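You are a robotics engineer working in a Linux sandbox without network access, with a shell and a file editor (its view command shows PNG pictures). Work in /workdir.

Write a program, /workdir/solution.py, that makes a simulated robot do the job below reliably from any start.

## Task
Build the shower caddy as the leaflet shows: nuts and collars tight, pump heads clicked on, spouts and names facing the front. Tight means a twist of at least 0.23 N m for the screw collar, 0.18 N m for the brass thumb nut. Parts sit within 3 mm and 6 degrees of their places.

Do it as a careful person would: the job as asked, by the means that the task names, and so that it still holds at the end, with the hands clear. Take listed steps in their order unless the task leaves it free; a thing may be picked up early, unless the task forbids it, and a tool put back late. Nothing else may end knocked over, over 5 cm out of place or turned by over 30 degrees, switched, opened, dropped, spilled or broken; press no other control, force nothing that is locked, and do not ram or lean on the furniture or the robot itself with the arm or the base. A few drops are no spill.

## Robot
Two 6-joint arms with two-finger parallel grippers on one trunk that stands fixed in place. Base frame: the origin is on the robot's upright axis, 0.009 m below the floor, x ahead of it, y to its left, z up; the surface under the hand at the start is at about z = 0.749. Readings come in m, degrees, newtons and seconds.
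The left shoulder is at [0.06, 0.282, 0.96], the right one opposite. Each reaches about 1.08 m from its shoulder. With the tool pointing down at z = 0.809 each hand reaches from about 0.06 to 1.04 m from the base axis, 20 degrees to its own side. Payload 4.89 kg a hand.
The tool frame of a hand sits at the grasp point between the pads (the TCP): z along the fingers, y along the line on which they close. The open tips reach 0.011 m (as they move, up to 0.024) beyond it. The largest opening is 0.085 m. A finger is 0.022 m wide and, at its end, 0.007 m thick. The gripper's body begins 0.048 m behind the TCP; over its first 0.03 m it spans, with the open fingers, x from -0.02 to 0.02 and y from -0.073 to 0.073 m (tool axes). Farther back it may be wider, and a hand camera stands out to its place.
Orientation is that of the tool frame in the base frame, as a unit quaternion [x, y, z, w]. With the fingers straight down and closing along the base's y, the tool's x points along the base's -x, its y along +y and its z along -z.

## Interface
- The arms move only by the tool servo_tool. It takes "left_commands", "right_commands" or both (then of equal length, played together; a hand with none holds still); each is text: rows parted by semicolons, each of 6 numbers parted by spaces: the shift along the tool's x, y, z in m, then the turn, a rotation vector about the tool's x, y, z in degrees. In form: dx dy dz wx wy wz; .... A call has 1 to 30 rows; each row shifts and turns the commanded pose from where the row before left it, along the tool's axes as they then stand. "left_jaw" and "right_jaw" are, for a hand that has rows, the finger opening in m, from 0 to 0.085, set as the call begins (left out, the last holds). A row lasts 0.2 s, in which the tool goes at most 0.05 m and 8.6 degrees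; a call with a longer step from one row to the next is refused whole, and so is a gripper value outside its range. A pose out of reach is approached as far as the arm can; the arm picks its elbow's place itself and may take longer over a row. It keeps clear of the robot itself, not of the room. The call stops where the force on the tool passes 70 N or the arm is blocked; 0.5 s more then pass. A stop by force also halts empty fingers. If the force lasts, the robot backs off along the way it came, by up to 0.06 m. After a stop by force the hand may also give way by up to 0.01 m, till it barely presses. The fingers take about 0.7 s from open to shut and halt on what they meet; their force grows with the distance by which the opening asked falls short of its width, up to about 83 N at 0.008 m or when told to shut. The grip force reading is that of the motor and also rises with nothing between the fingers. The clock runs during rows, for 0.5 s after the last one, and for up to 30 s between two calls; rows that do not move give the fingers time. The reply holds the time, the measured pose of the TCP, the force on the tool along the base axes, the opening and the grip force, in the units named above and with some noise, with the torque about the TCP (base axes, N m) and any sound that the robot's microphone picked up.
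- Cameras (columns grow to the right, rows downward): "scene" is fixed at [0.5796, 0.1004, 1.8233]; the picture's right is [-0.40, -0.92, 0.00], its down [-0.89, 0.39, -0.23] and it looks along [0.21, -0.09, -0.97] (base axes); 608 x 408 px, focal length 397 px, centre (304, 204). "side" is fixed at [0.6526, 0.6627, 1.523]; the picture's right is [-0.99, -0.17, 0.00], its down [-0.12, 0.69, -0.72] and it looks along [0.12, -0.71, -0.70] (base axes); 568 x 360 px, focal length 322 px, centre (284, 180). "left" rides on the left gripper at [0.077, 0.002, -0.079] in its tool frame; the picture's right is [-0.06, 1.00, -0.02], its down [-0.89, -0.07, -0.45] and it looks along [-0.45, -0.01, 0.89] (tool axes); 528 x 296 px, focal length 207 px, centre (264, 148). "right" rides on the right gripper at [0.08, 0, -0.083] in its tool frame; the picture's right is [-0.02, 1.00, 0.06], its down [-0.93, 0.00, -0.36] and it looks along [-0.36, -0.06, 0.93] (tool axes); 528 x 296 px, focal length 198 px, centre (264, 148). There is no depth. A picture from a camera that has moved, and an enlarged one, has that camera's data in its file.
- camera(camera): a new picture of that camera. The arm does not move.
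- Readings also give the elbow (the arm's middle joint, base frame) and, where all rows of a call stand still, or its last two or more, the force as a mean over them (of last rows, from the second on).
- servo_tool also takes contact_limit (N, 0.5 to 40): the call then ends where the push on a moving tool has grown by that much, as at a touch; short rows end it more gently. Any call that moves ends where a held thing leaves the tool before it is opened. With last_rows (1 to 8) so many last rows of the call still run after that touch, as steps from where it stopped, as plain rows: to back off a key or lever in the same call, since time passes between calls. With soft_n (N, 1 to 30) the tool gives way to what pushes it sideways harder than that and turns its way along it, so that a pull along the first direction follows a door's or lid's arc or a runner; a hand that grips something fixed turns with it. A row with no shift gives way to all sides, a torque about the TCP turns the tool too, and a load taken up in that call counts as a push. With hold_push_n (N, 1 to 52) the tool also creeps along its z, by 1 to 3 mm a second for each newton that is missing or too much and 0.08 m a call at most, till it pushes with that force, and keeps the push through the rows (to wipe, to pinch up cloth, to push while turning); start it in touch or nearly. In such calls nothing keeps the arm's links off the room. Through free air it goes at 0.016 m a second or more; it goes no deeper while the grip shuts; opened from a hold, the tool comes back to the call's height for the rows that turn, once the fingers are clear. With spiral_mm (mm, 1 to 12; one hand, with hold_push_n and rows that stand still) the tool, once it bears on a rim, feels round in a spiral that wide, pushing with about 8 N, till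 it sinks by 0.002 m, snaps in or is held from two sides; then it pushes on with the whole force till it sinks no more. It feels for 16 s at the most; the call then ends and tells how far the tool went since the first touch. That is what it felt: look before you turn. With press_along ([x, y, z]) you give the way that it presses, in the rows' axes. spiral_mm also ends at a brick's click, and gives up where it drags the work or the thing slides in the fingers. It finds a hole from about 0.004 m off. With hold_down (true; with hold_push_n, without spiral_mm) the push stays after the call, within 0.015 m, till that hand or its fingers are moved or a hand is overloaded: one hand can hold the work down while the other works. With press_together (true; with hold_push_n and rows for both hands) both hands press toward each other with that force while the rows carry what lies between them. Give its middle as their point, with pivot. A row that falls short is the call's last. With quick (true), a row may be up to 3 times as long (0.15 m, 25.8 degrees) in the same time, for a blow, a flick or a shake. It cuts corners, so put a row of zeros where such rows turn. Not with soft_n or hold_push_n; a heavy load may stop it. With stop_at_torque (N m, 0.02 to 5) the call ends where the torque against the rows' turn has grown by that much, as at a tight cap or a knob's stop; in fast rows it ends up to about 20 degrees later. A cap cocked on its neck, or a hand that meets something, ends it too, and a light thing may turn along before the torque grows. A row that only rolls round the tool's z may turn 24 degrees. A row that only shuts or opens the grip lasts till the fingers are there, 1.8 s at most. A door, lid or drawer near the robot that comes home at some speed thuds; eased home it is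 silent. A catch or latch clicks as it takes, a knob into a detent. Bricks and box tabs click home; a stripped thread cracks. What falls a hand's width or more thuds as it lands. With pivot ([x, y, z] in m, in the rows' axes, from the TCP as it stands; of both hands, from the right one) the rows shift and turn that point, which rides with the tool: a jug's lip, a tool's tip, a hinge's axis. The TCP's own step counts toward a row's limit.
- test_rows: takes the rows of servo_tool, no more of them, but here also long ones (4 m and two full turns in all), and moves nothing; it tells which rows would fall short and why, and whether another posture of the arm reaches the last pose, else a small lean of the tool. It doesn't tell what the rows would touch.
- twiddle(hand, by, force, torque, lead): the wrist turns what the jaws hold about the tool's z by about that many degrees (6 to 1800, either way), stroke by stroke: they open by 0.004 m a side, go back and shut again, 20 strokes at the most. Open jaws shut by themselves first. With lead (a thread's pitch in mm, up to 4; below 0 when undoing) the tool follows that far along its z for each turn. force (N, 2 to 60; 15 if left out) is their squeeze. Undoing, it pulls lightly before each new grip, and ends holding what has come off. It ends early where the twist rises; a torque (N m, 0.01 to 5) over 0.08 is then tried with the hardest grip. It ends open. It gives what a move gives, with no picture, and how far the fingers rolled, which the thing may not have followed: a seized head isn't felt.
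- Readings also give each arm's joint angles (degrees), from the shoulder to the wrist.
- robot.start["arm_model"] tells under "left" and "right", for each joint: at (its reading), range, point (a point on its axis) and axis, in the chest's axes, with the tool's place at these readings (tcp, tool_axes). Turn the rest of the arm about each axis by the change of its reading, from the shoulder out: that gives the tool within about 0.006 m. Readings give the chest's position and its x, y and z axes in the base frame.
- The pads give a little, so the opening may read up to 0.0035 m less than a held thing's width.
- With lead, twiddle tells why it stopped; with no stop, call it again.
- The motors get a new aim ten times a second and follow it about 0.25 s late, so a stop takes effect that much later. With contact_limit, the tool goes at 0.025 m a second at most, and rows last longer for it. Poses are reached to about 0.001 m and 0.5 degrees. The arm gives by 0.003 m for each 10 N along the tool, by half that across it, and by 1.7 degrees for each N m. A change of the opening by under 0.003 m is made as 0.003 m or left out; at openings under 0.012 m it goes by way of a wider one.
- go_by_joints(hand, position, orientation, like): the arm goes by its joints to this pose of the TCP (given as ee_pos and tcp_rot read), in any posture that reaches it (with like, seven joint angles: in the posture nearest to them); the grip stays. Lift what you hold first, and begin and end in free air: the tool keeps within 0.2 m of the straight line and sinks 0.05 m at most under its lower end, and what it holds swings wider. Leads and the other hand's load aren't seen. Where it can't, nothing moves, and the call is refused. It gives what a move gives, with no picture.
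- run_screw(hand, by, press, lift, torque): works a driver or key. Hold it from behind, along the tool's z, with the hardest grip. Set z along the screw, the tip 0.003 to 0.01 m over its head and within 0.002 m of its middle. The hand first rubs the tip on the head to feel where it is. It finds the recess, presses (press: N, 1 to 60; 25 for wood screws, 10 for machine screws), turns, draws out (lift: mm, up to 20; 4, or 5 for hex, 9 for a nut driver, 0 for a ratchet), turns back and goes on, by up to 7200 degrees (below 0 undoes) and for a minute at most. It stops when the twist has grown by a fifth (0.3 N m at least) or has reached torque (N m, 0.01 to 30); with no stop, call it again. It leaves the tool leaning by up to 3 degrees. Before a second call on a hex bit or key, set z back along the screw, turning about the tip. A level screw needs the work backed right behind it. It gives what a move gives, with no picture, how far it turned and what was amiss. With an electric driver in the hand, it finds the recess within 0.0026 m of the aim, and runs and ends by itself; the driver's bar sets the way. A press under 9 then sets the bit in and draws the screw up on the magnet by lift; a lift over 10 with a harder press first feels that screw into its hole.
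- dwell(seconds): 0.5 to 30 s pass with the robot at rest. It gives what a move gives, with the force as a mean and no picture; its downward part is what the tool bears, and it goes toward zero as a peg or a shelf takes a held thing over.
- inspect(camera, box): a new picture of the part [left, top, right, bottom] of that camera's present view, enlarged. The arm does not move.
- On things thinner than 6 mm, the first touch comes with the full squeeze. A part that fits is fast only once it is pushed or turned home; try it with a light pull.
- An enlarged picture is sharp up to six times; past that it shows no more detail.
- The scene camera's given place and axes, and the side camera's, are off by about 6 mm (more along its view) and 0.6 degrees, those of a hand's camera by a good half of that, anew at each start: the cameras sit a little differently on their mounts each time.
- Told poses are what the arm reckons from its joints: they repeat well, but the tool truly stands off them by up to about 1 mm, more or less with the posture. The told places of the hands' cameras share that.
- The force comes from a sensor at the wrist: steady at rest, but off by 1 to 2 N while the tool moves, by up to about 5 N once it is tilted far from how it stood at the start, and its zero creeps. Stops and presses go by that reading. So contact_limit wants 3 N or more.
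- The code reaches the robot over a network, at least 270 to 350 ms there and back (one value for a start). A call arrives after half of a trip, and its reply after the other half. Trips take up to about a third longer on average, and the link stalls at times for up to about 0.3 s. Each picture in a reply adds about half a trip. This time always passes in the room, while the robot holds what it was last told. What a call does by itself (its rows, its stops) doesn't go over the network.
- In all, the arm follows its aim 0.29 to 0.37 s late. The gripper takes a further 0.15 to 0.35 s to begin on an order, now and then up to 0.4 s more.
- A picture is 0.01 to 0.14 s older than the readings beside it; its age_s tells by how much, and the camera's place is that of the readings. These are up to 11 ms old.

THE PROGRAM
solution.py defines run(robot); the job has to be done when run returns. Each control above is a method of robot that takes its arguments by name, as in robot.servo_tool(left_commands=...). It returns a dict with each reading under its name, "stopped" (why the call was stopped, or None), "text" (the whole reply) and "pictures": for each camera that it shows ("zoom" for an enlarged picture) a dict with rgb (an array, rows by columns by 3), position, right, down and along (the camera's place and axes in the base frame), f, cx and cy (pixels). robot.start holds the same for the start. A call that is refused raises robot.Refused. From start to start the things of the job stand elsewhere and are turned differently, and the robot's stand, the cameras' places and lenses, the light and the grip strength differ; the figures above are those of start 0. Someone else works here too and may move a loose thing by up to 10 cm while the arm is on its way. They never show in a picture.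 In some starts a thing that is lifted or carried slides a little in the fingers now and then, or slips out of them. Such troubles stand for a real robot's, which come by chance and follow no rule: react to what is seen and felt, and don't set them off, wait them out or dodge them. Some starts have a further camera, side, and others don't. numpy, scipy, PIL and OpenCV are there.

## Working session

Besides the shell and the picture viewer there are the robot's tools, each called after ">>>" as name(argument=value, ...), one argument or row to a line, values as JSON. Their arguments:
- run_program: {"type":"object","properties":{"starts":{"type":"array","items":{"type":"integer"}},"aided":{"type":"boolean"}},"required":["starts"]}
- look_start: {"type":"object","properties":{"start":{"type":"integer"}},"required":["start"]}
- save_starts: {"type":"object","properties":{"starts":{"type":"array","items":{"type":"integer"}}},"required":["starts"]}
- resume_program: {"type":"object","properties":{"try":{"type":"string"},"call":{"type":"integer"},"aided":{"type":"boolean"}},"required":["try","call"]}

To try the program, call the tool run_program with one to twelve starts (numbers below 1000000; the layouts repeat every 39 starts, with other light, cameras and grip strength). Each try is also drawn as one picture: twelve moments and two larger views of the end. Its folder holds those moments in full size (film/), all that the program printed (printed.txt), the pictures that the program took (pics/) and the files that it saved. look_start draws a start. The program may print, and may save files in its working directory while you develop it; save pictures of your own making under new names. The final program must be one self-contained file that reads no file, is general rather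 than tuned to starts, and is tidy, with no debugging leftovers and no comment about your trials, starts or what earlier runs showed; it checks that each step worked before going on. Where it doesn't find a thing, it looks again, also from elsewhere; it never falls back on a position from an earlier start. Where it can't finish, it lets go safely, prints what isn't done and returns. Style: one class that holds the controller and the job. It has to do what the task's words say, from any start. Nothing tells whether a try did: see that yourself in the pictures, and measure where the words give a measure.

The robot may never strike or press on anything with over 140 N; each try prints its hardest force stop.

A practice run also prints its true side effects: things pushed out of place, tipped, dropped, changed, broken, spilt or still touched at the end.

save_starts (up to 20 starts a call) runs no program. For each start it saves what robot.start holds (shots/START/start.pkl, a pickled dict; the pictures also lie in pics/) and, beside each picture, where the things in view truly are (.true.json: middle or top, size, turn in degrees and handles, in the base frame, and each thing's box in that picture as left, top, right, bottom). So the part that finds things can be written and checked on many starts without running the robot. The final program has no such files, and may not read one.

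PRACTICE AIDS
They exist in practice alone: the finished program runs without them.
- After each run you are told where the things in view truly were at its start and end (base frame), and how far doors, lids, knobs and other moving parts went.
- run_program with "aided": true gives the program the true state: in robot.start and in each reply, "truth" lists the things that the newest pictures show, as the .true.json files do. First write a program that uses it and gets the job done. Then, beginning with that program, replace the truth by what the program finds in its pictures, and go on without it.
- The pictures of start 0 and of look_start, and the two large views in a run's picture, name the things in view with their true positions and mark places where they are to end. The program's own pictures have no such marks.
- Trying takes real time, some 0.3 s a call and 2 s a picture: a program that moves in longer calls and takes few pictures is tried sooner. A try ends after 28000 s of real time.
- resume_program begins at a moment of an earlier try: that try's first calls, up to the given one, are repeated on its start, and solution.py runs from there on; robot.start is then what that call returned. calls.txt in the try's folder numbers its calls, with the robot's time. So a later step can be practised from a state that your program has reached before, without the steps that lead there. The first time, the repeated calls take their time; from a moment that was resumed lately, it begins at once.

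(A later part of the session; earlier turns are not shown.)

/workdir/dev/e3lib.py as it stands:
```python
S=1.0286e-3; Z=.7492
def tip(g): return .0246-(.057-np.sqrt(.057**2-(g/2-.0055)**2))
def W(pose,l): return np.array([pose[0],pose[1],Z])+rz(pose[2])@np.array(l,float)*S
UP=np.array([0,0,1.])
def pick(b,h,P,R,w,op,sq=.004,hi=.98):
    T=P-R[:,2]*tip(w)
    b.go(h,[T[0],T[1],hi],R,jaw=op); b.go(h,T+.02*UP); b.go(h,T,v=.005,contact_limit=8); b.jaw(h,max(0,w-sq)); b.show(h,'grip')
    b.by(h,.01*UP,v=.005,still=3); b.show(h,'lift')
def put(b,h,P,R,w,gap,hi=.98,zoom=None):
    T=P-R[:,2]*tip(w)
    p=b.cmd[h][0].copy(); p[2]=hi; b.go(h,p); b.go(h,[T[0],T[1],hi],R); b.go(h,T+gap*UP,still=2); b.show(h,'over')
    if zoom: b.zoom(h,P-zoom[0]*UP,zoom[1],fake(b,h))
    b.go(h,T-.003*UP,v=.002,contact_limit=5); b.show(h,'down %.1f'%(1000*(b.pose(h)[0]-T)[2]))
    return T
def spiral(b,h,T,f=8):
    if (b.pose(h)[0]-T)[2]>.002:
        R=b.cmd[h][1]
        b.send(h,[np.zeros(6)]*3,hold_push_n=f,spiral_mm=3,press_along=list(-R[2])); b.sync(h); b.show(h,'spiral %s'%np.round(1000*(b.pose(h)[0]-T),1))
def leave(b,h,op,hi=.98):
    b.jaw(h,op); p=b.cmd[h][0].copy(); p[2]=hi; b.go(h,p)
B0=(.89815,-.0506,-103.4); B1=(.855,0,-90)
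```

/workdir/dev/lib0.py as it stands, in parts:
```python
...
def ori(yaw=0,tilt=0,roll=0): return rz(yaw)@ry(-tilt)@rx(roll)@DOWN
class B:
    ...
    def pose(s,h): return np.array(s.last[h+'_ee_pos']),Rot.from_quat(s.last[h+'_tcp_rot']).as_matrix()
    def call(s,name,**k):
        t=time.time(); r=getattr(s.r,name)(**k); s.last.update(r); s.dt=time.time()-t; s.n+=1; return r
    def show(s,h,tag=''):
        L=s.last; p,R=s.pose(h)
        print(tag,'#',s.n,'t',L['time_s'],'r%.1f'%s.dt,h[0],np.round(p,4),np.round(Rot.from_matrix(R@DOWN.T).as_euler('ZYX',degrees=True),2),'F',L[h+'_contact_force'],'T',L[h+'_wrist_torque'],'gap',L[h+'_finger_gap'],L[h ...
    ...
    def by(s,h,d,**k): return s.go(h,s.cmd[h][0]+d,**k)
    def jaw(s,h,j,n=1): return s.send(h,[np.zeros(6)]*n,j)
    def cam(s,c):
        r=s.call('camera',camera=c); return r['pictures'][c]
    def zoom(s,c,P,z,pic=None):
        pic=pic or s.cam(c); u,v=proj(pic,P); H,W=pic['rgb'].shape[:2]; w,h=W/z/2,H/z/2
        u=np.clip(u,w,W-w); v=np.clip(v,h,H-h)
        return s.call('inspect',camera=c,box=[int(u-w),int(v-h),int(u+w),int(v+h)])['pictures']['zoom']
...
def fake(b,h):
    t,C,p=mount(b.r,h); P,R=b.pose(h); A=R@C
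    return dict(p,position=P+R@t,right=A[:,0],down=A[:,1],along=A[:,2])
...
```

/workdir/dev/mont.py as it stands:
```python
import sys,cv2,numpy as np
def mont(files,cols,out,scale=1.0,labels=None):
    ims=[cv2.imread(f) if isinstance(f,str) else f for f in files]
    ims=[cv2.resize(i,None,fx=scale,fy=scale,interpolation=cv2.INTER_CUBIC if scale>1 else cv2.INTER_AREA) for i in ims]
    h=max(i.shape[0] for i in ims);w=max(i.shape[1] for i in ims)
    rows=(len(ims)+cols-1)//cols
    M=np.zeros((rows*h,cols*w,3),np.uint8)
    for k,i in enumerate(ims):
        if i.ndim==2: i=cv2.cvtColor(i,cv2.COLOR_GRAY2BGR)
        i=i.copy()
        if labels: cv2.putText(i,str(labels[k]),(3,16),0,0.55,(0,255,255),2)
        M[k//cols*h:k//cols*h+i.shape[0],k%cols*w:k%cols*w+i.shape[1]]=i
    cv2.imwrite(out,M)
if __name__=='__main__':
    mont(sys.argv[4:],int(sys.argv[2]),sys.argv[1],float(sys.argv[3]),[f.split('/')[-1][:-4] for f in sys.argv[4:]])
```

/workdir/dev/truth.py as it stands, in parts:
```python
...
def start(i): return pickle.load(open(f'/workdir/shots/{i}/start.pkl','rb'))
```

```bash
cd /workdir; cut -c1-260 runs/009_start0/log.txt | grep -v "^    \[" | tail -32; tail -3 runs/009_start0/calls.txt; cat dev/e6.py
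cat > dev/e8.py <<'E'
def run(robot):
    b=B(robot); h='left'; Z6=[np.zeros(6)]
    def tr(h,z=5):
        b.zoom(h,b.pose(h)[0]-.015*UP,z,fake(b,h)); print('   ',[(t['name'],t['centre'],t['yaw'],t['tilt']) for t in b.last['truth'] if abs(t['centre'][0]-.875)<.02 and abs(t['centre'][1]+.072)<.02],file=b.log)
    b.jaw(h,.0,2); b.show(h,'grip'); tr(h)
    for i in range(16):
        b.by(h,-.004*UP,v=.002,still=2); b.show(h,'push')
        if i%2: tr(h)
        if b.last[h+'_contact_force'][2]>42: break
    tr(h)
    for i in range(16):
        b.by(h,.005*UP,v=.003,still=2); b.show(h,'pull')
        if b.last[h+'_contact_force'][2]<1: break
    tr(h)
    b.jaw(h,.04); b.by(h,[-.02,0,.03]); tr(h,3)
E
cat dev/lib0.py dev/e3lib.py dev/e8.py > solution.py
```

```text
free yaw 60.3 z 0.8949 [0.5, 0.8, -0.2] [[-0.1, 0.1, 0.02], [-0.11, 0.05, 0.01]] 0.1
nut yaw 60.3 z 0.8949 [2.0, -0.7, -0.4] [[-0.27, -0.36, 0.07], [-0.14, -0.27, 0.04]] 49.6
n yaw 56.3 z 0.8948 [-1.2, 0.7, 0.8] [[0.28, 0.37, 0.17], [-0.34, -0.24, 0.28], [-0.34, -0.36, 0.17]] 49.6
n yaw 52.2 z 0.8947 [-1.5, -0.1, -0.6] [[-0.36, -0.27, 0.31], [-0.35, -0.31, 0.2], [0.28, 0.27, 0.05]] 49.3
n yaw 48.2 z 0.8945 [-1.1, 0.5, -0.4] [[0.09, 0.14, 0.44], [0.11, 0.02, 0.11], [-0.28, -0.28, 0.15]] 49.0
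n yaw 44.0 z 0.8942 [-5.4, 4.1, 0.8] [[0.34, 0.38, 0.21], [-0.36, -0.35, 0.13], [-0.28, -0.29, 0.14]] 49.7
n yaw 40.0 z 0.894 [-0.6, 0.1, 0.0] [[-0.29, -0.33, 0.15], [-0.29, -0.42, 0.0], [0.3, 0.37, -0.1]] 48.6
n yaw 35.7 z 0.8942 [-2.6, 2.7, -0.8] [[-0.19, -0.22, 0.15], [0.07, 0.16, -0.06], [-0.24, -0.19, -0.03]] 46.5
n yaw 32.3 z 0.894 [1.9, -0.8, -0.3] [[-0.32, -0.22, 0.21], [-0.05, -0.15, 0.22], [-0.23, -0.15, -0.03]] 45.2
n yaw 28.4 z 0.8944 [-1.0, 0.1, -1.7] [[-0.08, -0.15, 0.37], [0.32, 0.08, 0.04], [-0.4, -0.17, 0.21]] 45.5
n yaw 24.6 z 0.895 [0.3, 1.2, -1.5] [[-0.39, -0.01, 0.46], [-0.31, 0.03, 0.28], [-0.43, -0.05, 0.27]] 45.8
n yaw 20.6 z 0.8955 [0.0, 1.6, -0.4] [[0.16, 0.0, 0.54], [-0.51, -0.03, 0.3], [0.12, -0.09, 0.23]] 46.2
n yaw 16.4 z 0.8962 [0.5, 0.5, -0.4] [[-0.39, -0.03, 0.46], [-0.54, -0.07, 0.24], [0.5, 0.08, 0.19]] 46.4
n yaw 12.3 z 0.896 [-0.3, 0.2, -0.3] [[0.5, 0.02, 0.29], [-0.29, -0.08, 0.31], [0.59, 0.06, 0.16]] 48.4
n yaw 8.3 z 0.8963 [-0.5, -0.1, -0.1] [[-0.4, -0.06, 0.44], [0.02, 0.05, 0.09], [0.53, 0.02, 0.06]] 49.4
n yaw 4.2 z 0.8961 [2.5, -2.8, -0.2] [[0.47, -0.02, 0.3], [-0.07, 0.07, 0.03], [0.34, 0.03, -0.04]] 49.9
n yaw -0.1 z 0.8958 [-0.3, 1.0, -0.1] [[-0.29, -0.09, 0.25], [0.06, 0.13, -0.12], [0.37, -0.04, -0.01]] 49.4
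n yaw -3.9 z 0.8956 [0.9, 0.9, 0.1] [[0.44, 0.0, 0.17], [-0.17, -0.07, 0.16], [-0.5, -0.07, -0.03]] 48.0
open yaw -3.9 z 0.8956 [0.0, -0.1, 0.0] [[0.03, -0.08, 0.0], [0.01, -0.06, 0.0]] 0.0
grip # 73 t 612.6 r1.4 r [ 0.732  -0.3604  0.7917] [ 18.74 -17.85   0.09] F [0.0, 0.3, 0.3] T [-0.04, -0.04, 0.03] gap 0.0536 27.5 elb 106.0 []
lift # 74 t 614.8 r2.5 r [ 0.7321 -0.3604  0.8017] [ 18.76 -17.83  -0.03] F [0.4, 0.1, -1.0] T [0.03, -0.05, 0.02] gap 0.0536 27.3 elb 105.8 []
over # 79 t 622.1 r2.3 r [ 0.7881 -0.0719  0.8058] [  0.14 -18.06  -0.14] F [0.1, 0.1, -1.2] T [-0.01, -0.08, 0.03] gap 0.0536 27.6 elb 78.2 []
  ! # 81 t 624.8 r3.5 r [ 0.7883 -0.0718  0.7998] [  0.16 -18.19  -0.26] F [0.2, 0.9, 0.1] T [-0.04, -0.05, 0.01] gap 0.0536 27.2 elb 78.4 ['stopped in row 7 (right hand): the force on the tool changed by as much as was asked']
down 9.5 # 81 t 624.8 r3.5 r [ 0.7883 -0.0718  0.7998] [  0.16 -18.19  -0.26] F [0.2, 0.9, 0.1] T [-0.04, -0.05, 0.01] gap 0.0536 27.2 elb 78.4 ['stopped in row 7 (right hand): the force on the tool changed by as much as was asked']
spiral [-1.3  1.7  2.5] # 83 t 631.4 r15.4 r [ 0.7876 -0.0703  0.7928] [  0.43 -18.3   -0.53] F [-0.5, -0.9, 0.5] T [0.02, -0.05, 0.04] gap 0.0536 27.2 elb 78.4 ['the right tool went since the first touch: [-0.0007, 0.0015, 0.0002]', 'stopped in row 3 (right h
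grip # 90 t 644.6 r1.4 l [0.6695 0.2327 0.7789] [  2.09 -15.06  -0.04] F [2.3, 0.8, -0.5] T [-0.11, 0.25, -0.05] gap 0.0243 21.3 elb 110.4 []
lift # 91 t 646.9 r2.4 l [0.6697 0.2328 0.7878] [  2.09 -15.06  -0.04] F [1.8, 0.2, -1.1] T [-0.02, 0.18, -0.04] gap 0.0243 21.0 elb 110.3 []
  ! # 94 t 652.6 r4.3 l [ 0.8726 -0.0644  0.974 ] [  0.34 -15.06   0.07] F [1.1, 0.3, -1.6] T [-0.04, 0.07, -0.04] gap 0.0243 21.5 elb 1.2 ['left hand out of reach, approached as far as the arm can: row 10 (row 10: joint 3 at its end (1 is at the shoulder); sh
over # 95 t 654.3 r3.6 l [ 0.8766 -0.07    0.9552] [ -0.24 -15.29   0.03] F [2.0, -0.2, -0.1] T [0.03, 0.25, -0.01] gap 0.0243 21.3 elb 1.2 []
  ! # 97 t 657.6 r6.5 l [ 0.8775 -0.0714  0.9459] [ -0.24 -15.29   0.03] F [1.4, 0.5, 1.8] T [-0.06, 0.18, -0.04] gap 0.0243 21.6 elb 4.0 ['stopped in row 9 (left hand): the force on the tool changed by as much as was asked']
down 6.7 # 97 t 657.6 r6.5 l [ 0.8775 -0.0714  0.9459] [ -0.24 -15.29   0.03] F [1.4, 0.5, 1.8] T [-0.06, 0.18, -0.04] gap 0.0243 21.6 elb 4.0 ['stopped in row 9 (left hand): the force on the tool changed by as much as was asked']
end # 99 t 659.4 r3.8 l [ 0.8774 -0.0713  0.9458] [ -0.24 -15.17   0.03] F [1.5, 0.5, 2.0] T [-0.06, 0.18, -0.04] gap 0.0243 21.8 elb 4.0 []
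296 657.6 s servo_tool
297 657.9 s inspect
298 659.4 s dwell
def run(robot):
    b=B(robot); h='right'; Z6=[np.zeros(6)]
    def tq(tag,n=2):
        o=[b.last[h+'_wrist_torque']]
        for i in range(n-1): o.append(b.call('dwell',seconds=.5)[h+'_wrist_torque'])
        p,R=b.pose(h)
        print(tag,'yaw %.1f'%Rot.from_matrix(R@DOWN.T).as_euler('ZYX',degrees=True)[0],'z',p[2],b.last[h+'_contact_force'],o,b.last[h+'_gripper_force'],file=b.log)
    def turn(a,step,w,**k):
        p,R=b.cmd[h]; n=int(np.ceil(abs(a)/step)); c=R[:,2]*tip(w)
        r=b.send(h,[np.r_[0,0,0,R.T@UP*a/n]]*n+Z6*2,pivot=list(R.T@c),**k)
        if r['stopped']: b.sync(h)
        else: b.cmd[h]=(p+c-rz(a)@c,rz(a)@R)
        if r['stopped'] or 'heard' in r['text']: b.show(h,'turn')
        return r
    for i in range(14):
        turn(-3,1.5,31*S); tq('c')
        if b.last[h+'_wrist_torque'][2]>.42: break
    b.zoom(h,b.pose(h)[0]-.02*UP,3,fake(b,h))
    b.jaw(h,.042); tq('open'); b.by(h,.05*UP)
    P=W(B1,[126,28,118]); P[0]-=.0005; P[1]+=.0005
    b.go(h,P+.07*UP,ori(60),jaw=.036); b.go(h,P+tip(25*S)*UP); tq('free'); b.jaw(h,.019,3); tq('nut')
    for i in range(16):
        turn(-4,2,25*S); tq('n',3)
        if b.last[h+'_wrist_torque'][2]>.5: break
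    b.zoom(h,b.pose(h)[0]-.02*UP,3,fake(b,h))
    b.jaw(h,.036); tq('open'); b.by(h,.06*UP)
    pick(b,h,np.array([.738,-.358,Z+21*S]),ori(18.7,18),52*S,.066,hi=.96)
    b.by(h,.02*UP); b.zoom(h,b.pose(h)[0]-.02*UP,2.5,fake(b,h))
    T=put(b,h,W(B1,[70,-58.1,21]),ori(0,18),52*S,.014,hi=.86,zoom=(0,2.5)); b.zoom(h,b.pose(h)[0]-.02*UP,2.5,fake(b,h)); spiral(b,h,T); leave(b,h,.06,.86)
    b.go(h,[.6,-.3,1.0])
    h='left'
    pick(b,h,np.array([.6755,.2336,Z+6*S]),ori(2,15),24*S,.04,hi=.96)
    b.zoom(h,b.pose(h)[0]-.02*UP,3,fake(b,h))
    P=W(B1,[70,28,166+6-10]); P[1]+=.001
    T=put(b,h,P,ori(0,15),24*S,.016,hi=.975,zoom=(0,3)); b.zoom(h,b.pose(h)[0]-.02*UP,3,fake(b,h))
    b.call('dwell',seconds=.5); b.show(h,'end')
```

>>> resume_program(
  try="010_start0",
  call=299,
  aided=true,
)

```text
start 0: the program ran to its end; ended at 714 s after 35 calls; force stops 0; side effects: none; picture: runs/011_start0/film.png
truly, at the start (base frame, m): caddy base middle [0.898, -0.05, 0.816], turned -103.0 degrees; green caddy bottle middle [0.801, 0.374, 0.813], turned 141.0 degrees; dip tube pump middle [0.847, -0.282, 0.832], turned -121.0 degrees; green name plate middle [0.738, -0.358, 0.77], turned -71.0 degrees; orange caddy bottle middle [0.825, 0.216, 0.813], turned -49.0 degrees; dip tube pump middle [0.869, -0.334, 0.832], turned 146.0 degrees; orange name plate middle [0.765, -0.439, 0.77], turned -71.0 degrees; pink caddy bottle middle [0.96, 0.333, 0.813], turned -91.0 degrees; dip tube pump middle [0.891, -0.386, 0.832], turned 96.0 degrees; pink name plate middle [0.711, -0.277, 0.77], turned 109.0 degrees; lock plate middle [0.734, -0.087, 0.764], turned -81.0 degrees; white drip tray middle [0.635, -0.028, 0.758], turned -95.0 degrees; screw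 collar middle [0.727, 0.182, 0.757], turned -94.0 degrees; pump head middle [0.665, 0.134, 0.759], turned -39.0 degrees; screw collar middle [0.655, -0.388, 0.757], turned -75.0 degrees; pump head middle [0.659, 0.233, 0.759], turned -88.0 degrees
truly, at the end (base frame, m): caddy base middle [0.854, 0.001, 0.816], turned -90.0 degrees; green caddy bottle middle [0.845, 0.205, 0.813], turned 171.0 degrees; dip tube pump middle [0.884, -0.072, 0.848], turned -117.0 degrees; green name plate middle [0.794, -0.07, 0.771], turned -90.0 degrees; orange caddy bottle middle [0.883, 0.0, 0.82], turned 0.0 degrees; dip tube pump middle [0.869, -0.334, 0.832], turned 146.0 degrees; orange name plate middle [0.765, -0.439, 0.77], turned -71.0 degrees; pink caddy bottle middle [0.883, -0.072, 0.82], turned -90.0 degrees; dip tube pump middle [0.891, -0.386, 0.832], turned 96.0 degrees; pink name plate middle [0.711, -0.277, 0.77], turned 109.0 degrees; lock plate middle [0.883, 0.0, 0.861], turned -90.0 degrees; white drip tray middle [0.829, 0.002, 0.766], turned -90.0 degrees; screw collar middle [0.727, 0.182, 0.757], turned -94.0 degrees; pump head middle [0.665, 0.134, 0.759], turned -39.0 degrees; screw collar middle [0.883, -0.072, 0.882], turned -19.0 degrees; pump head middle [0.867, -0.072, 0.92], turned -91.0 degrees
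```

```bash
cd /workdir; cut -c1-420 runs/011_start0/log.txt
```

```text
grip # 1 t 662.7 r3.6 l [ 0.8773 -0.0712  0.9463] [  0.35 -15.17  -0.05] F [1.5, 0.7, 1.0] T [-0.08, 0.16, -0.05] gap 0.0243 69.9 elb 4.0 []
    [('dip tube pump', [0.882, -0.072, 0.847], -117.0, 0), ('pink caddy bottle', [0.883, -0.072, 0.819], -90.0, 0), ('screw collar', [0.883, -0.072, 0.881], -19.0, 0), ('pump head', [0.866, -0.072, 0.926], -91.0, 2)]
push # 3 t 665.3 r4.7 l [ 0.877  -0.0711  0.9434] [  0.35 -15.29  -0.05] F [1.9, 0.5, 2.9] T [-0.06, 0.16, -0.04] gap 0.0243 69.9 elb 7.1 []
push # 4 t 667.4 r4.2 l [ 0.8778 -0.0713  0.9416] [  0.35 -15.51  -0.05] F [1.8, 0.7, 5.1] T [-0.1, 0.2, -0.04] gap 0.0243 70.3 elb 8.1 []
    [('dip tube pump', [0.883, -0.072, 0.842], -117.0, 0), ('pink caddy bottle', [0.883, -0.072, 0.817], -90.0, 0), ('screw collar', [0.883, -0.072, 0.879], -19.0, 0), ('pump head', [0.866, -0.072, 0.922], -91.0, 2)]
push # 6 t 669.9 r4.1 l [ 0.8777 -0.0714  0.939 ] [  0.35 -15.63  -0.05] F [2.2, 0.6, 9.2] T [-0.02, 0.24, -0.03] gap 0.0243 70.2 elb 9.9 []
push # 7 t 671.8 r4.5 l [ 0.8782 -0.0715  0.9368] [  0.35 -15.63  -0.05] F [-0.3, 1.0, 10.2] T [-0.01, 0.1, -0.02] gap 0.0243 69.6 elb 9.4 []
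    [('dip tube pump', [0.883, -0.072, 0.839], -117.0, 0), ('pink caddy bottle', [0.883, -0.072, 0.815], -90.0, 0), ('screw collar', [0.884, -0.072, 0.877], -19.0, 0), ('pump head', [0.867, -0.072, 0.917], -91.0, 2)]
push # 9 t 674.3 r4.5 l [ 0.8782 -0.0717  0.9353] [  0.35 -15.74  -0.05] F [0.4, 1.4, 13.5] T [-0.06, 0.07, -0.03] gap 0.0243 70.1 elb 11.3 []
push # 10 t 676.3 r4.4 l [ 0.8784 -0.0718  0.9336] [  0.37 -15.98  -0.17] F [0.8, 1.2, 17.5] T [0.01, 0.15, -0.03] gap 0.0243 70.3 elb 12.6 []
    [('dip tube pump', [0.884, -0.072, 0.836], -117.0, 0), ('pink caddy bottle', [0.884, -0.072, 0.814], -90.0, 0), ('screw collar', [0.884, -0.072, 0.875], -19.0, 0), ('pump head', [0.867, -0.073, 0.913], -91.0, 2)]
push # 12 t 679.0 r5.1 l [ 0.8786 -0.0717  0.9312] [  0.37 -15.98  -0.17] F [1.2, 1.8, 18.7] T [-0.08, 0.22, -0.05] gap 0.0243 70.0 elb 13.1 []
push # 13 t 681.0 r4.6 l [ 0.8786 -0.0719  0.9295] [  0.37 -16.21  -0.17] F [1.0, 2.0, 24.7] T [-0.05, 0.22, -0.04] gap 0.0243 70.1 elb 14.0 []
    [('dip tube pump', [0.884, -0.073, 0.834], -117.0, 0), ('pink caddy bottle', [0.884, -0.072, 0.813], -90.0, 0), ('screw collar', [0.884, -0.072, 0.874], -19.0, 0), ('pump head', [0.867, -0.073, 0.91], -91.0, 2)]
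push # 15 t 683.6 r5.9 l [ 0.8786 -0.0717  0.9286] [  0.41 -16.32  -0.41] F [-0.1, 1.2, 29.1] T [-0.06, 0.19, -0.04] gap 0.0243 70.0 elb 15.1 []
push # 16 t 685.6 r4.8 l [ 0.8785 -0.0716  0.9279] [  0.52 -16.55  -0.42] F [0.3, 1.1, 32.2] T [-0.06, 0.05, -0.04] gap 0.0243 70.3 elb 16.6 []
    [('dip tube pump', [0.884, -0.073, 0.832], -117.0, 0), ('pink caddy bottle', [0.884, -0.072, 0.812], -90.0, 0), ('screw collar', [0.884, -0.072, 0.874], -19.0, 0), ('pump head', [0.867, -0.073, 0.908], -91.0, 3)]
push # 18 t 688.2 r5.1 l [ 0.8785 -0.0718  0.9246] [  0.53 -16.68  -0.42] F [1.4, 2.1, 32.1] T [-0.04, 0.0, -0.04] gap 0.0243 70.3 elb 17.4 ['heard: snap']
push # 19 t 690.1 r4.9 l [ 0.8784 -0.0718  0.9235] [  0.53 -16.79  -0.43] F [1.7, 2.4, 36.8] T [-0.06, 0.01, -0.05] gap 0.0243 70.2 elb 18.0 []
    [('dip tube pump', [0.884, -0.073, 0.832], -117.0, 0), ('pink caddy bottle', [0.884, -0.072, 0.812], -90.0, 0), ('screw collar', [0.884, -0.072, 0.874], -19.0, 0), ('pump head', [0.867, -0.073, 0.904], -91.0, 3)]
push # 21 t 692.7 r5.2 l [ 0.8784 -0.072   0.923 ] [  0.55 -17.02  -0.55] F [0.5, 2.6, 42.8] T [0.06, 0.07, -0.01] gap 0.0243 70.2 elb 18.5 []
    [('dip tube pump', [0.884, -0.073, 0.832], -117.0, 0), ('pink caddy bottle', [0.884, -0.072, 0.812], -90.0, 0), ('screw collar', [0.884, -0.072, 0.873], -19.0, 0), ('pump head', [0.867, -0.073, 0.903], -91.0, 3)]
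pull # 23 t 695.1 r5.4 l [ 0.8785 -0.0719  0.923 ] [  0.53 -16.79  -0.43] F [1.0, 2.2, 37.0] T [0.04, 0.09, -0.01] gap 0.0243 69.9 elb 17.7 []
pull # 24 t 697.0 r4.8 l [ 0.8785 -0.0719  0.9238] [  0.52 -16.55  -0.42] F [1.9, 2.3, 30.0] T [-0.06, 0.1, -0.04] gap 0.0243 70.2 elb 16.9 []
pull # 25 t 698.8 r4.5 l [ 0.8786 -0.0719  0.925 ] [  0.51 -16.32  -0.3 ] F [2.5, 1.7, 25.1] T [-0.1, 0.05, -0.06] gap 0.0243 70.3 elb 16.1 []
pull # 26 t 700.6 r4.4 l [ 0.8786 -0.0717  0.9263] [  0.39 -16.1   -0.29] F [2.1, 0.7, 20.5] T [-0.04, 0.13, -0.04] gap 0.0243 70.4 elb 14.8 []
pull # 27 t 702.4 r4.5 l [ 0.8788 -0.0717  0.928 ] [  0.37 -15.87  -0.17] F [3.0, 0.2, 14.6] T [-0.02, 0.11, -0.03] gap 0.0243 70.6 elb 13.8 []
pull # 28 t 704.2 r4.0 l [ 0.8789 -0.0717  0.9302] [  0.37 -15.74  -0.17] F [2.3, 0.2, 10.4] T [-0.05, 0.15, -0.03] gap 0.0243 70.0 elb 11.8 []
pull # 29 t 706.0 r3.9 l [ 0.8789 -0.0716  0.9322] [  0.35 -15.51  -0.05] F [1.9, 1.3, 7.4] T [-0.13, 0.13, -0.06] gap 0.0243 69.4 elb 10.4 []
pull # 30 t 707.8 r3.8 l [ 0.8788 -0.0715  0.935 ] [  0.25 -15.4   -0.15] F [1.9, 0.1, 3.2] T [-0.06, 0.19, -0.05] gap 0.0243 69.5 elb 8.2 []
pull # 31 t 709.5 r3.6 l [ 0.8789 -0.0715  0.9381] [  0.34 -15.17   0.07] F [1.7, 0.4, -0.3] T [-0.07, 0.15, -0.04] gap 0.0243 70.0 elb 5.6 []
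    [('dip tube pump', [0.884, -0.072, 0.847], -117.0, 0), ('pink caddy bottle', [0.883, -0.072, 0.819], -90.0, 0), ('screw collar', [0.883, -0.072, 0.881], -19.0, 0), ('pump head', [0.867, -0.072, 0.919], -91.0, 1)]
    [('dip tube pump', [0.884, -0.072, 0.848], -117.0, 0), ('pink caddy bottle', [0.883, -0.072, 0.82], -90.0, 0), ('screw collar', [0.883, -0.072, 0.882], -19.0, 0), ('pump head', [0.867, -0.072, 0.92], -91.0, 1)]
```

```bash
cd /workdir
python3 dev/mont.py view/a.png 3 1.0 shots/0/pics/*scene.png shots/3/pics/*scene.png shots/5/pics/*scene.png shots/8/pics/*scene.png shots/14/pics/*scene.png shots/22/pics/*scene.png; python3 - <<'E'
from PIL import Image; import glob
print(sorted(set(Image.open(f).size for f in glob.glob('runs/005_start0/pics/*.png'))))
E
ls runs/005_start0/pics | head -8; cat runs/005_start0/pics/$(ls runs/005_start0/pics | grep zoom.json | head -1); cat dev/vis.py dev/truth.py
```

```text
[(528, 296), (568, 360), (608, 408)]
000_left.json
000_left.png
000_right.json
000_right.png
000_scene.json
000_scene.png
000_side.json
000_side.png
{"position": [0.5796, 0.1004, 1.8233], "right": [-0.3992, -0.9169, 0.0], "down": [-0.8922, 0.3885, -0.2305], "along": [0.2114, -0.092, -0.9731], "f": 1778.3, "cx": 288.3, "cy": 372.1, "age_s": 0.042}import json,glob,numpy as np,cv2,pickle
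from scipy.spatial.transform import Rotation as Rot
from scipy.optimize import least_squares
from scipy import ndimage as ndi
from mont import mont
class V:
    def __init__(s,run,n,cam):
        f=glob.glob(f'/workdir/runs/{run}*/pics/{n:03d}_*.png')[0]; j=json.load(open(f[:-3]+'json'))
        s.bgr=cv2.imread(f); s.im=cv2.GaussianBlur(s.bgr.astype(np.float32),(0,0),.7); s.cam=cam; s.n=n
        s.p0=np.array(j['position']); s.R0=Rot.from_matrix(np.array([j['right'],j['down'],j['along']]).T).as_matrix(); s.f=j['f']; s.c=np.array([j['cx'],j['cy']])-.5
        s.fix(np.zeros(6))
    def fix(s,x): s.p=s.p0+s.R0@x[:3]*1e-3; s.R=s.R0@Rot.from_rotvec(x[3:6],degrees=True).as_matrix(); return s
    def proj(s,P):
        d=(P-s.p)@s.R; return s.c+s.f*d[...,:2]/d[...,2:]
    def ray(s,uv): return s.R@np.r_[(np.array(uv)-s.c)/s.f,1]
def seg(a,b,n):
    t=(np.arange(n)+.5)[:,None]/n; a=np.array(a,float); b=np.array(b,float)
    return np.c_[a+(b-a)*t,np.tile((b-a)/np.linalg.norm(b-a),(n,1))]
def circ(c,r,n,a0=0,a1=360):
    a=np.radians(a0+(a1-a0)*(np.arange(n)+.5)/n); return np.c_[c[0]+r*np.cos(a),c[1]+r*np.sin(a),a*0+c[2],-np.sin(a),np.cos(a),a*0]
def rect(x,y,a,b,z,n,m,r=0):
    return np.vstack([seg([x-a+r,y+k*b,z],[x+a-r,y+k*b,z],n) for k in(-1,1)]+[seg([x+k*a,y-b+r,z],[x+k*a,y+b-r,z],m) for k in(-1,1)])
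def world(E,x,y,z,yaw,s):
    R=Rot.from_euler('z',yaw,degrees=True).as_matrix(); return np.c_[(E[:,:3]@R.T*s+[x,y,z])*1e-3,E[:,3:]@R.T]
def local(p,x,y,z,yaw,s):
    return (p*1e3-[x,y,z])@Rot.from_euler('z',yaw,degrees=True).as_matrix()/s
def match(v,E,sig):
    u=v.proj(E[:,:3]); t=v.proj(E[:,:3]+E[:,3:]*1e-4)-u; t/=np.linalg.norm(t,axis=1)[:,None]; n=np.c_[-t[:,1],t[:,0]]
    d=np.arange(-2.5*sig-1,2.5*sig+1.01,.25); G=u[:,None]+d[:,None]*n[:,None]
    S=sum(cv2.remap(v.im,*(G+k*t[:,None]).astype(np.float32).transpose(2,0,1),cv2.INTER_CUBIC,borderMode=cv2.BORDER_REPLICATE) for k in(-1.5,0,1.5))/3
    g=np.linalg.norm(ndi.gaussian_filter1d(S,2,axis=1,order=1),axis=2)*4
    pk=(g[:,1:-1]>=g[:,2:])&(g[:,1:-1]>g[:,:-2]); sc=pk*g[:,1:-1]*np.exp(-.5*(d[1:-1]/sig)**2)
    k=sc.argmax(1)+1; i=np.arange(len(u)); a,b,c=g[i,k-1],g[i,k],g[i,k+1]
    off=d[k]+.25*np.clip(.5*(a-c)/np.minimum(a-2*b+c,-1e-6),-1,1)
    H,W=v.im.shape[:2]; ok=(sc.max(1)>.5)&(b>2)&(u[:,0]>3)&(u[:,0]<W-4)&(u[:,1]>3)&(u[:,1]<H-4)
    return u+off[:,None]*n,n,ok*np.minimum(b/10,1)
def fit(views,model,P,free,sigs=(8,5,3,2,1.5,1,1),prior={},verbose=True):
    """model(P,v)->(E world, visible)"""
    P=dict(P); P0=dict(P)
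    def setv(P,v): v.fix(np.array([P.get(f'{v.cam}{i}',0.) for i in range(6)])); v.p=v.p+1e-3*np.array([P.get(f'v{v.n}_{i}',0) for i in range(3)])
    for sig in sigs:
        M=[]
        for v in views:
            setv(P,v); E,vis=model(P,v); q,n,w=match(v,E,sig); M.append((q,n,w*vis))
        def res(x,split=False):
            Q=dict(P,**dict(zip(free,x))); out=[]
            for v,(q,n,w) in zip(views,M):
                setv(Q,v); out.append((((v.proj(model(Q,v)[0][:,:3])-q)*n).sum(1)*w)[w>0])
            return out if split else np.concatenate(out+[[(Q[k]-P0.get(k,0))/s*.3 for k,s in prior.items()]])
        r=least_squares(res,[P.get(k,0.) for k in free],loss='cauchy',f_scale=sig*.4,diff_step=None,max_nfev=8,x_scale='jac')
        P.update(zip(free,r.x))
    if verbose:
        print(' '.join(f'{k}={P[k]:.{4 if k=="s" else 2}f}' for k in free)); print('  res',[(v.n,len(e),round(float(np.median(abs(e))),2)) for v,e in zip(views,res(r.x,True)) if len(e)])
    for v in views: setv(P,v)
    return P
def draw(v,E,vis=None,k=1.):
    im=cv2.resize(v.bgr,None,fx=k,fy=k,interpolation=cv2.INTER_CUBIC)
    for u in v.proj(E[:,:3] if vis is None else E[vis>0,:3]):
        if abs(u).max()<3000: cv2.circle(im,tuple(np.round(((u+.5)*k-.5)*16).astype(int)),12,(0,0,255),-1,cv2.LINE_AA,4)
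    return im
def plane(v,o,a,b,ra,rb,res,grid=10,gam=1):
    """rectify on plane o+a*i+b*j (mm ranges), b up"""
    A,B=np.meshgrid(np.arange(ra[0],ra[1],res),np.arange(rb[1],rb[0],-res))
    uv=v.proj(o+(A[...,None]*a+B[...,None]*b)*1e-3).astype(np.float32)
    im=cv2.remap(v.bgr,uv[...,0],uv[...,1],cv2.INTER_CUBIC); im=(255*(im/255.)**gam).astype(np.uint8); g=im.copy()
    for x in range(int(np.ceil(ra[0]/grid))*grid,int(ra[1]),grid):
        c=int(round((x-ra[0])/res)); cv2.line(g,(c,0),(c,9999),(255,255,0),1)
    for y in range(int(np.ceil(rb[0]/grid))*grid,int(rb[1]),grid):
        c=int(round((rb[1]-y)/res)); cv2.line(g,(0,c),(9999,c),(255,255,0),1)
    im=cv2.addWeighted(im,.72,g,.28,0)
    for x in range(int(np.ceil(ra[0]/grid))*grid,int(ra[1]),grid): cv2.putText(im,str(x),(int((x-ra[0])/res)+1,im.shape[0]-3),0,.35,(0,255,255))
    for y in range(int(np.ceil(rb[0]/grid))*grid,int(rb[1]),grid): cv2.putText(im,str(y),(1,int((rb[1]-y)/res)-1),0,.35,(0,255,255))
    return im
import json,glob,pickle,numpy as np
def truth(i):
    out=[]
    for f in sorted(glob.glob(f'/workdir/shots/{i}/pics/*.true.json')):
        for t in json.load(open(f))['things']:
            if not any(o['name']==t['name'] and o.get('centre')==t.get('centre') for o in out): out.append(t)
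    return out
def start(i): return pickle.load(open(f'/workdir/shots/{i}/start.pkl','rb'))
```

View /workdir/view/a.png

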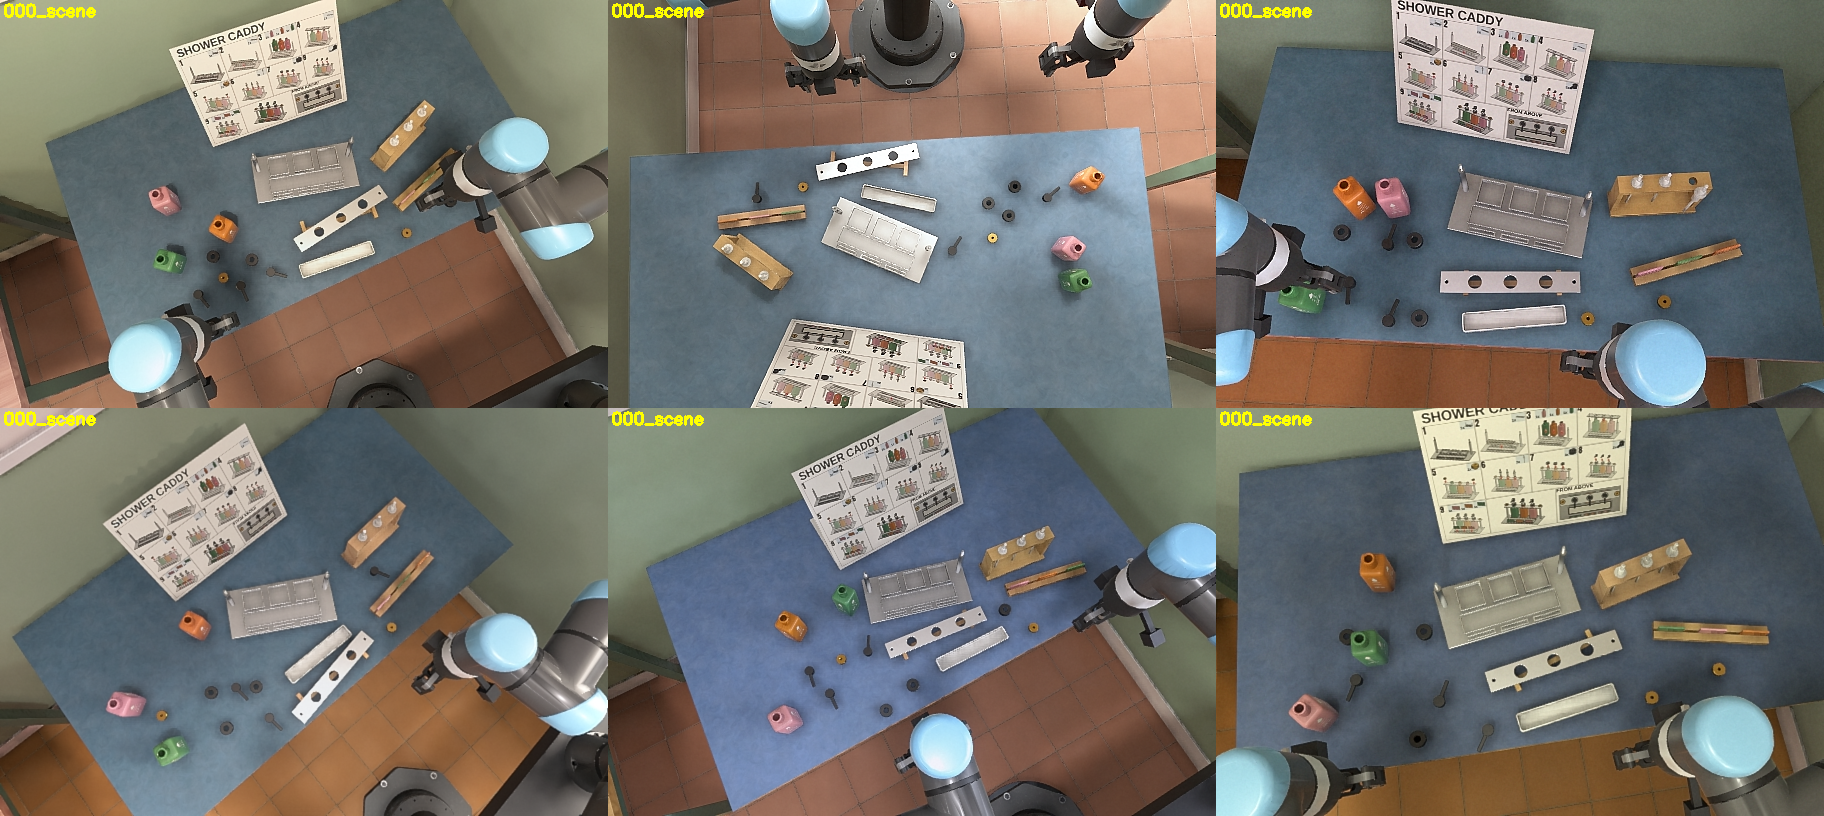

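```bash
cd /workdir; cat > dev/e9.py <<'E'
def run(robot):
    b=B(robot); t0=time.time()
    def both(p,yaw,tilt):
        rows={}
        for h,k in (('left',1),('right',-1)):
            P=np.array(p)*[1,k,1]; R=ori(k*yaw,tilt); p0,R0=b.cmd[h]
            rv=Rot.from_matrix(R0.T@R).as_rotvec(degrees=True); rows[h]=(p0,R0,P,R,rv); b.cmd[h]=(P,R)
        n=max(int(np.ceil(max(np.linalg.norm(P-p0)/.045,np.linalg.norm(rv)/8))) for p0,R0,P,R,rv in rows.values())
        a={}
        for h,(p0,R0,P,R,rv) in rows.items():
            rr=[np.r_[(R0@Rot.from_rotvec(rv*i/n,degrees=True).as_matrix()).T@(P-p0)/n,rv/n] for i in range(n)]+[np.zeros(6)]*2
            a[h+'_commands']='; '.join(' '.join('%.6f'%x for x in r) for r in rr)
        b.call('servo_tool',**a); b.show('left'); b.show('right')
    def tiles(c,W,H):
        for i in range(2):
            for j in range(2): b.call('inspect',camera=c,box=[j*W//2,i*H//2,(j+1)*W//2,(i+1)*H//2])
    for p,yaw,tilt in (([.66,.17,1.08],0,-8),([.78,.48,1.05],-50,-5),([.52,.52,1.1],-15,0)):
        both(p,yaw,tilt)
        for h in ('left','right'):
            H,W=robot.start['pictures'][h]['rgb'].shape[:2]; tiles(h,W,H)
    both([.42,.6,1.1],0,0)
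    H,W=robot.start['pictures']['scene']['rgb'].shape[:2]; b.cam('scene'); tiles('scene',W,H)
    print(t0%10000,time.time()-t0)
E
cat dev/lib0.py dev/e9.py > solution.py
```

```text
(no output)
```

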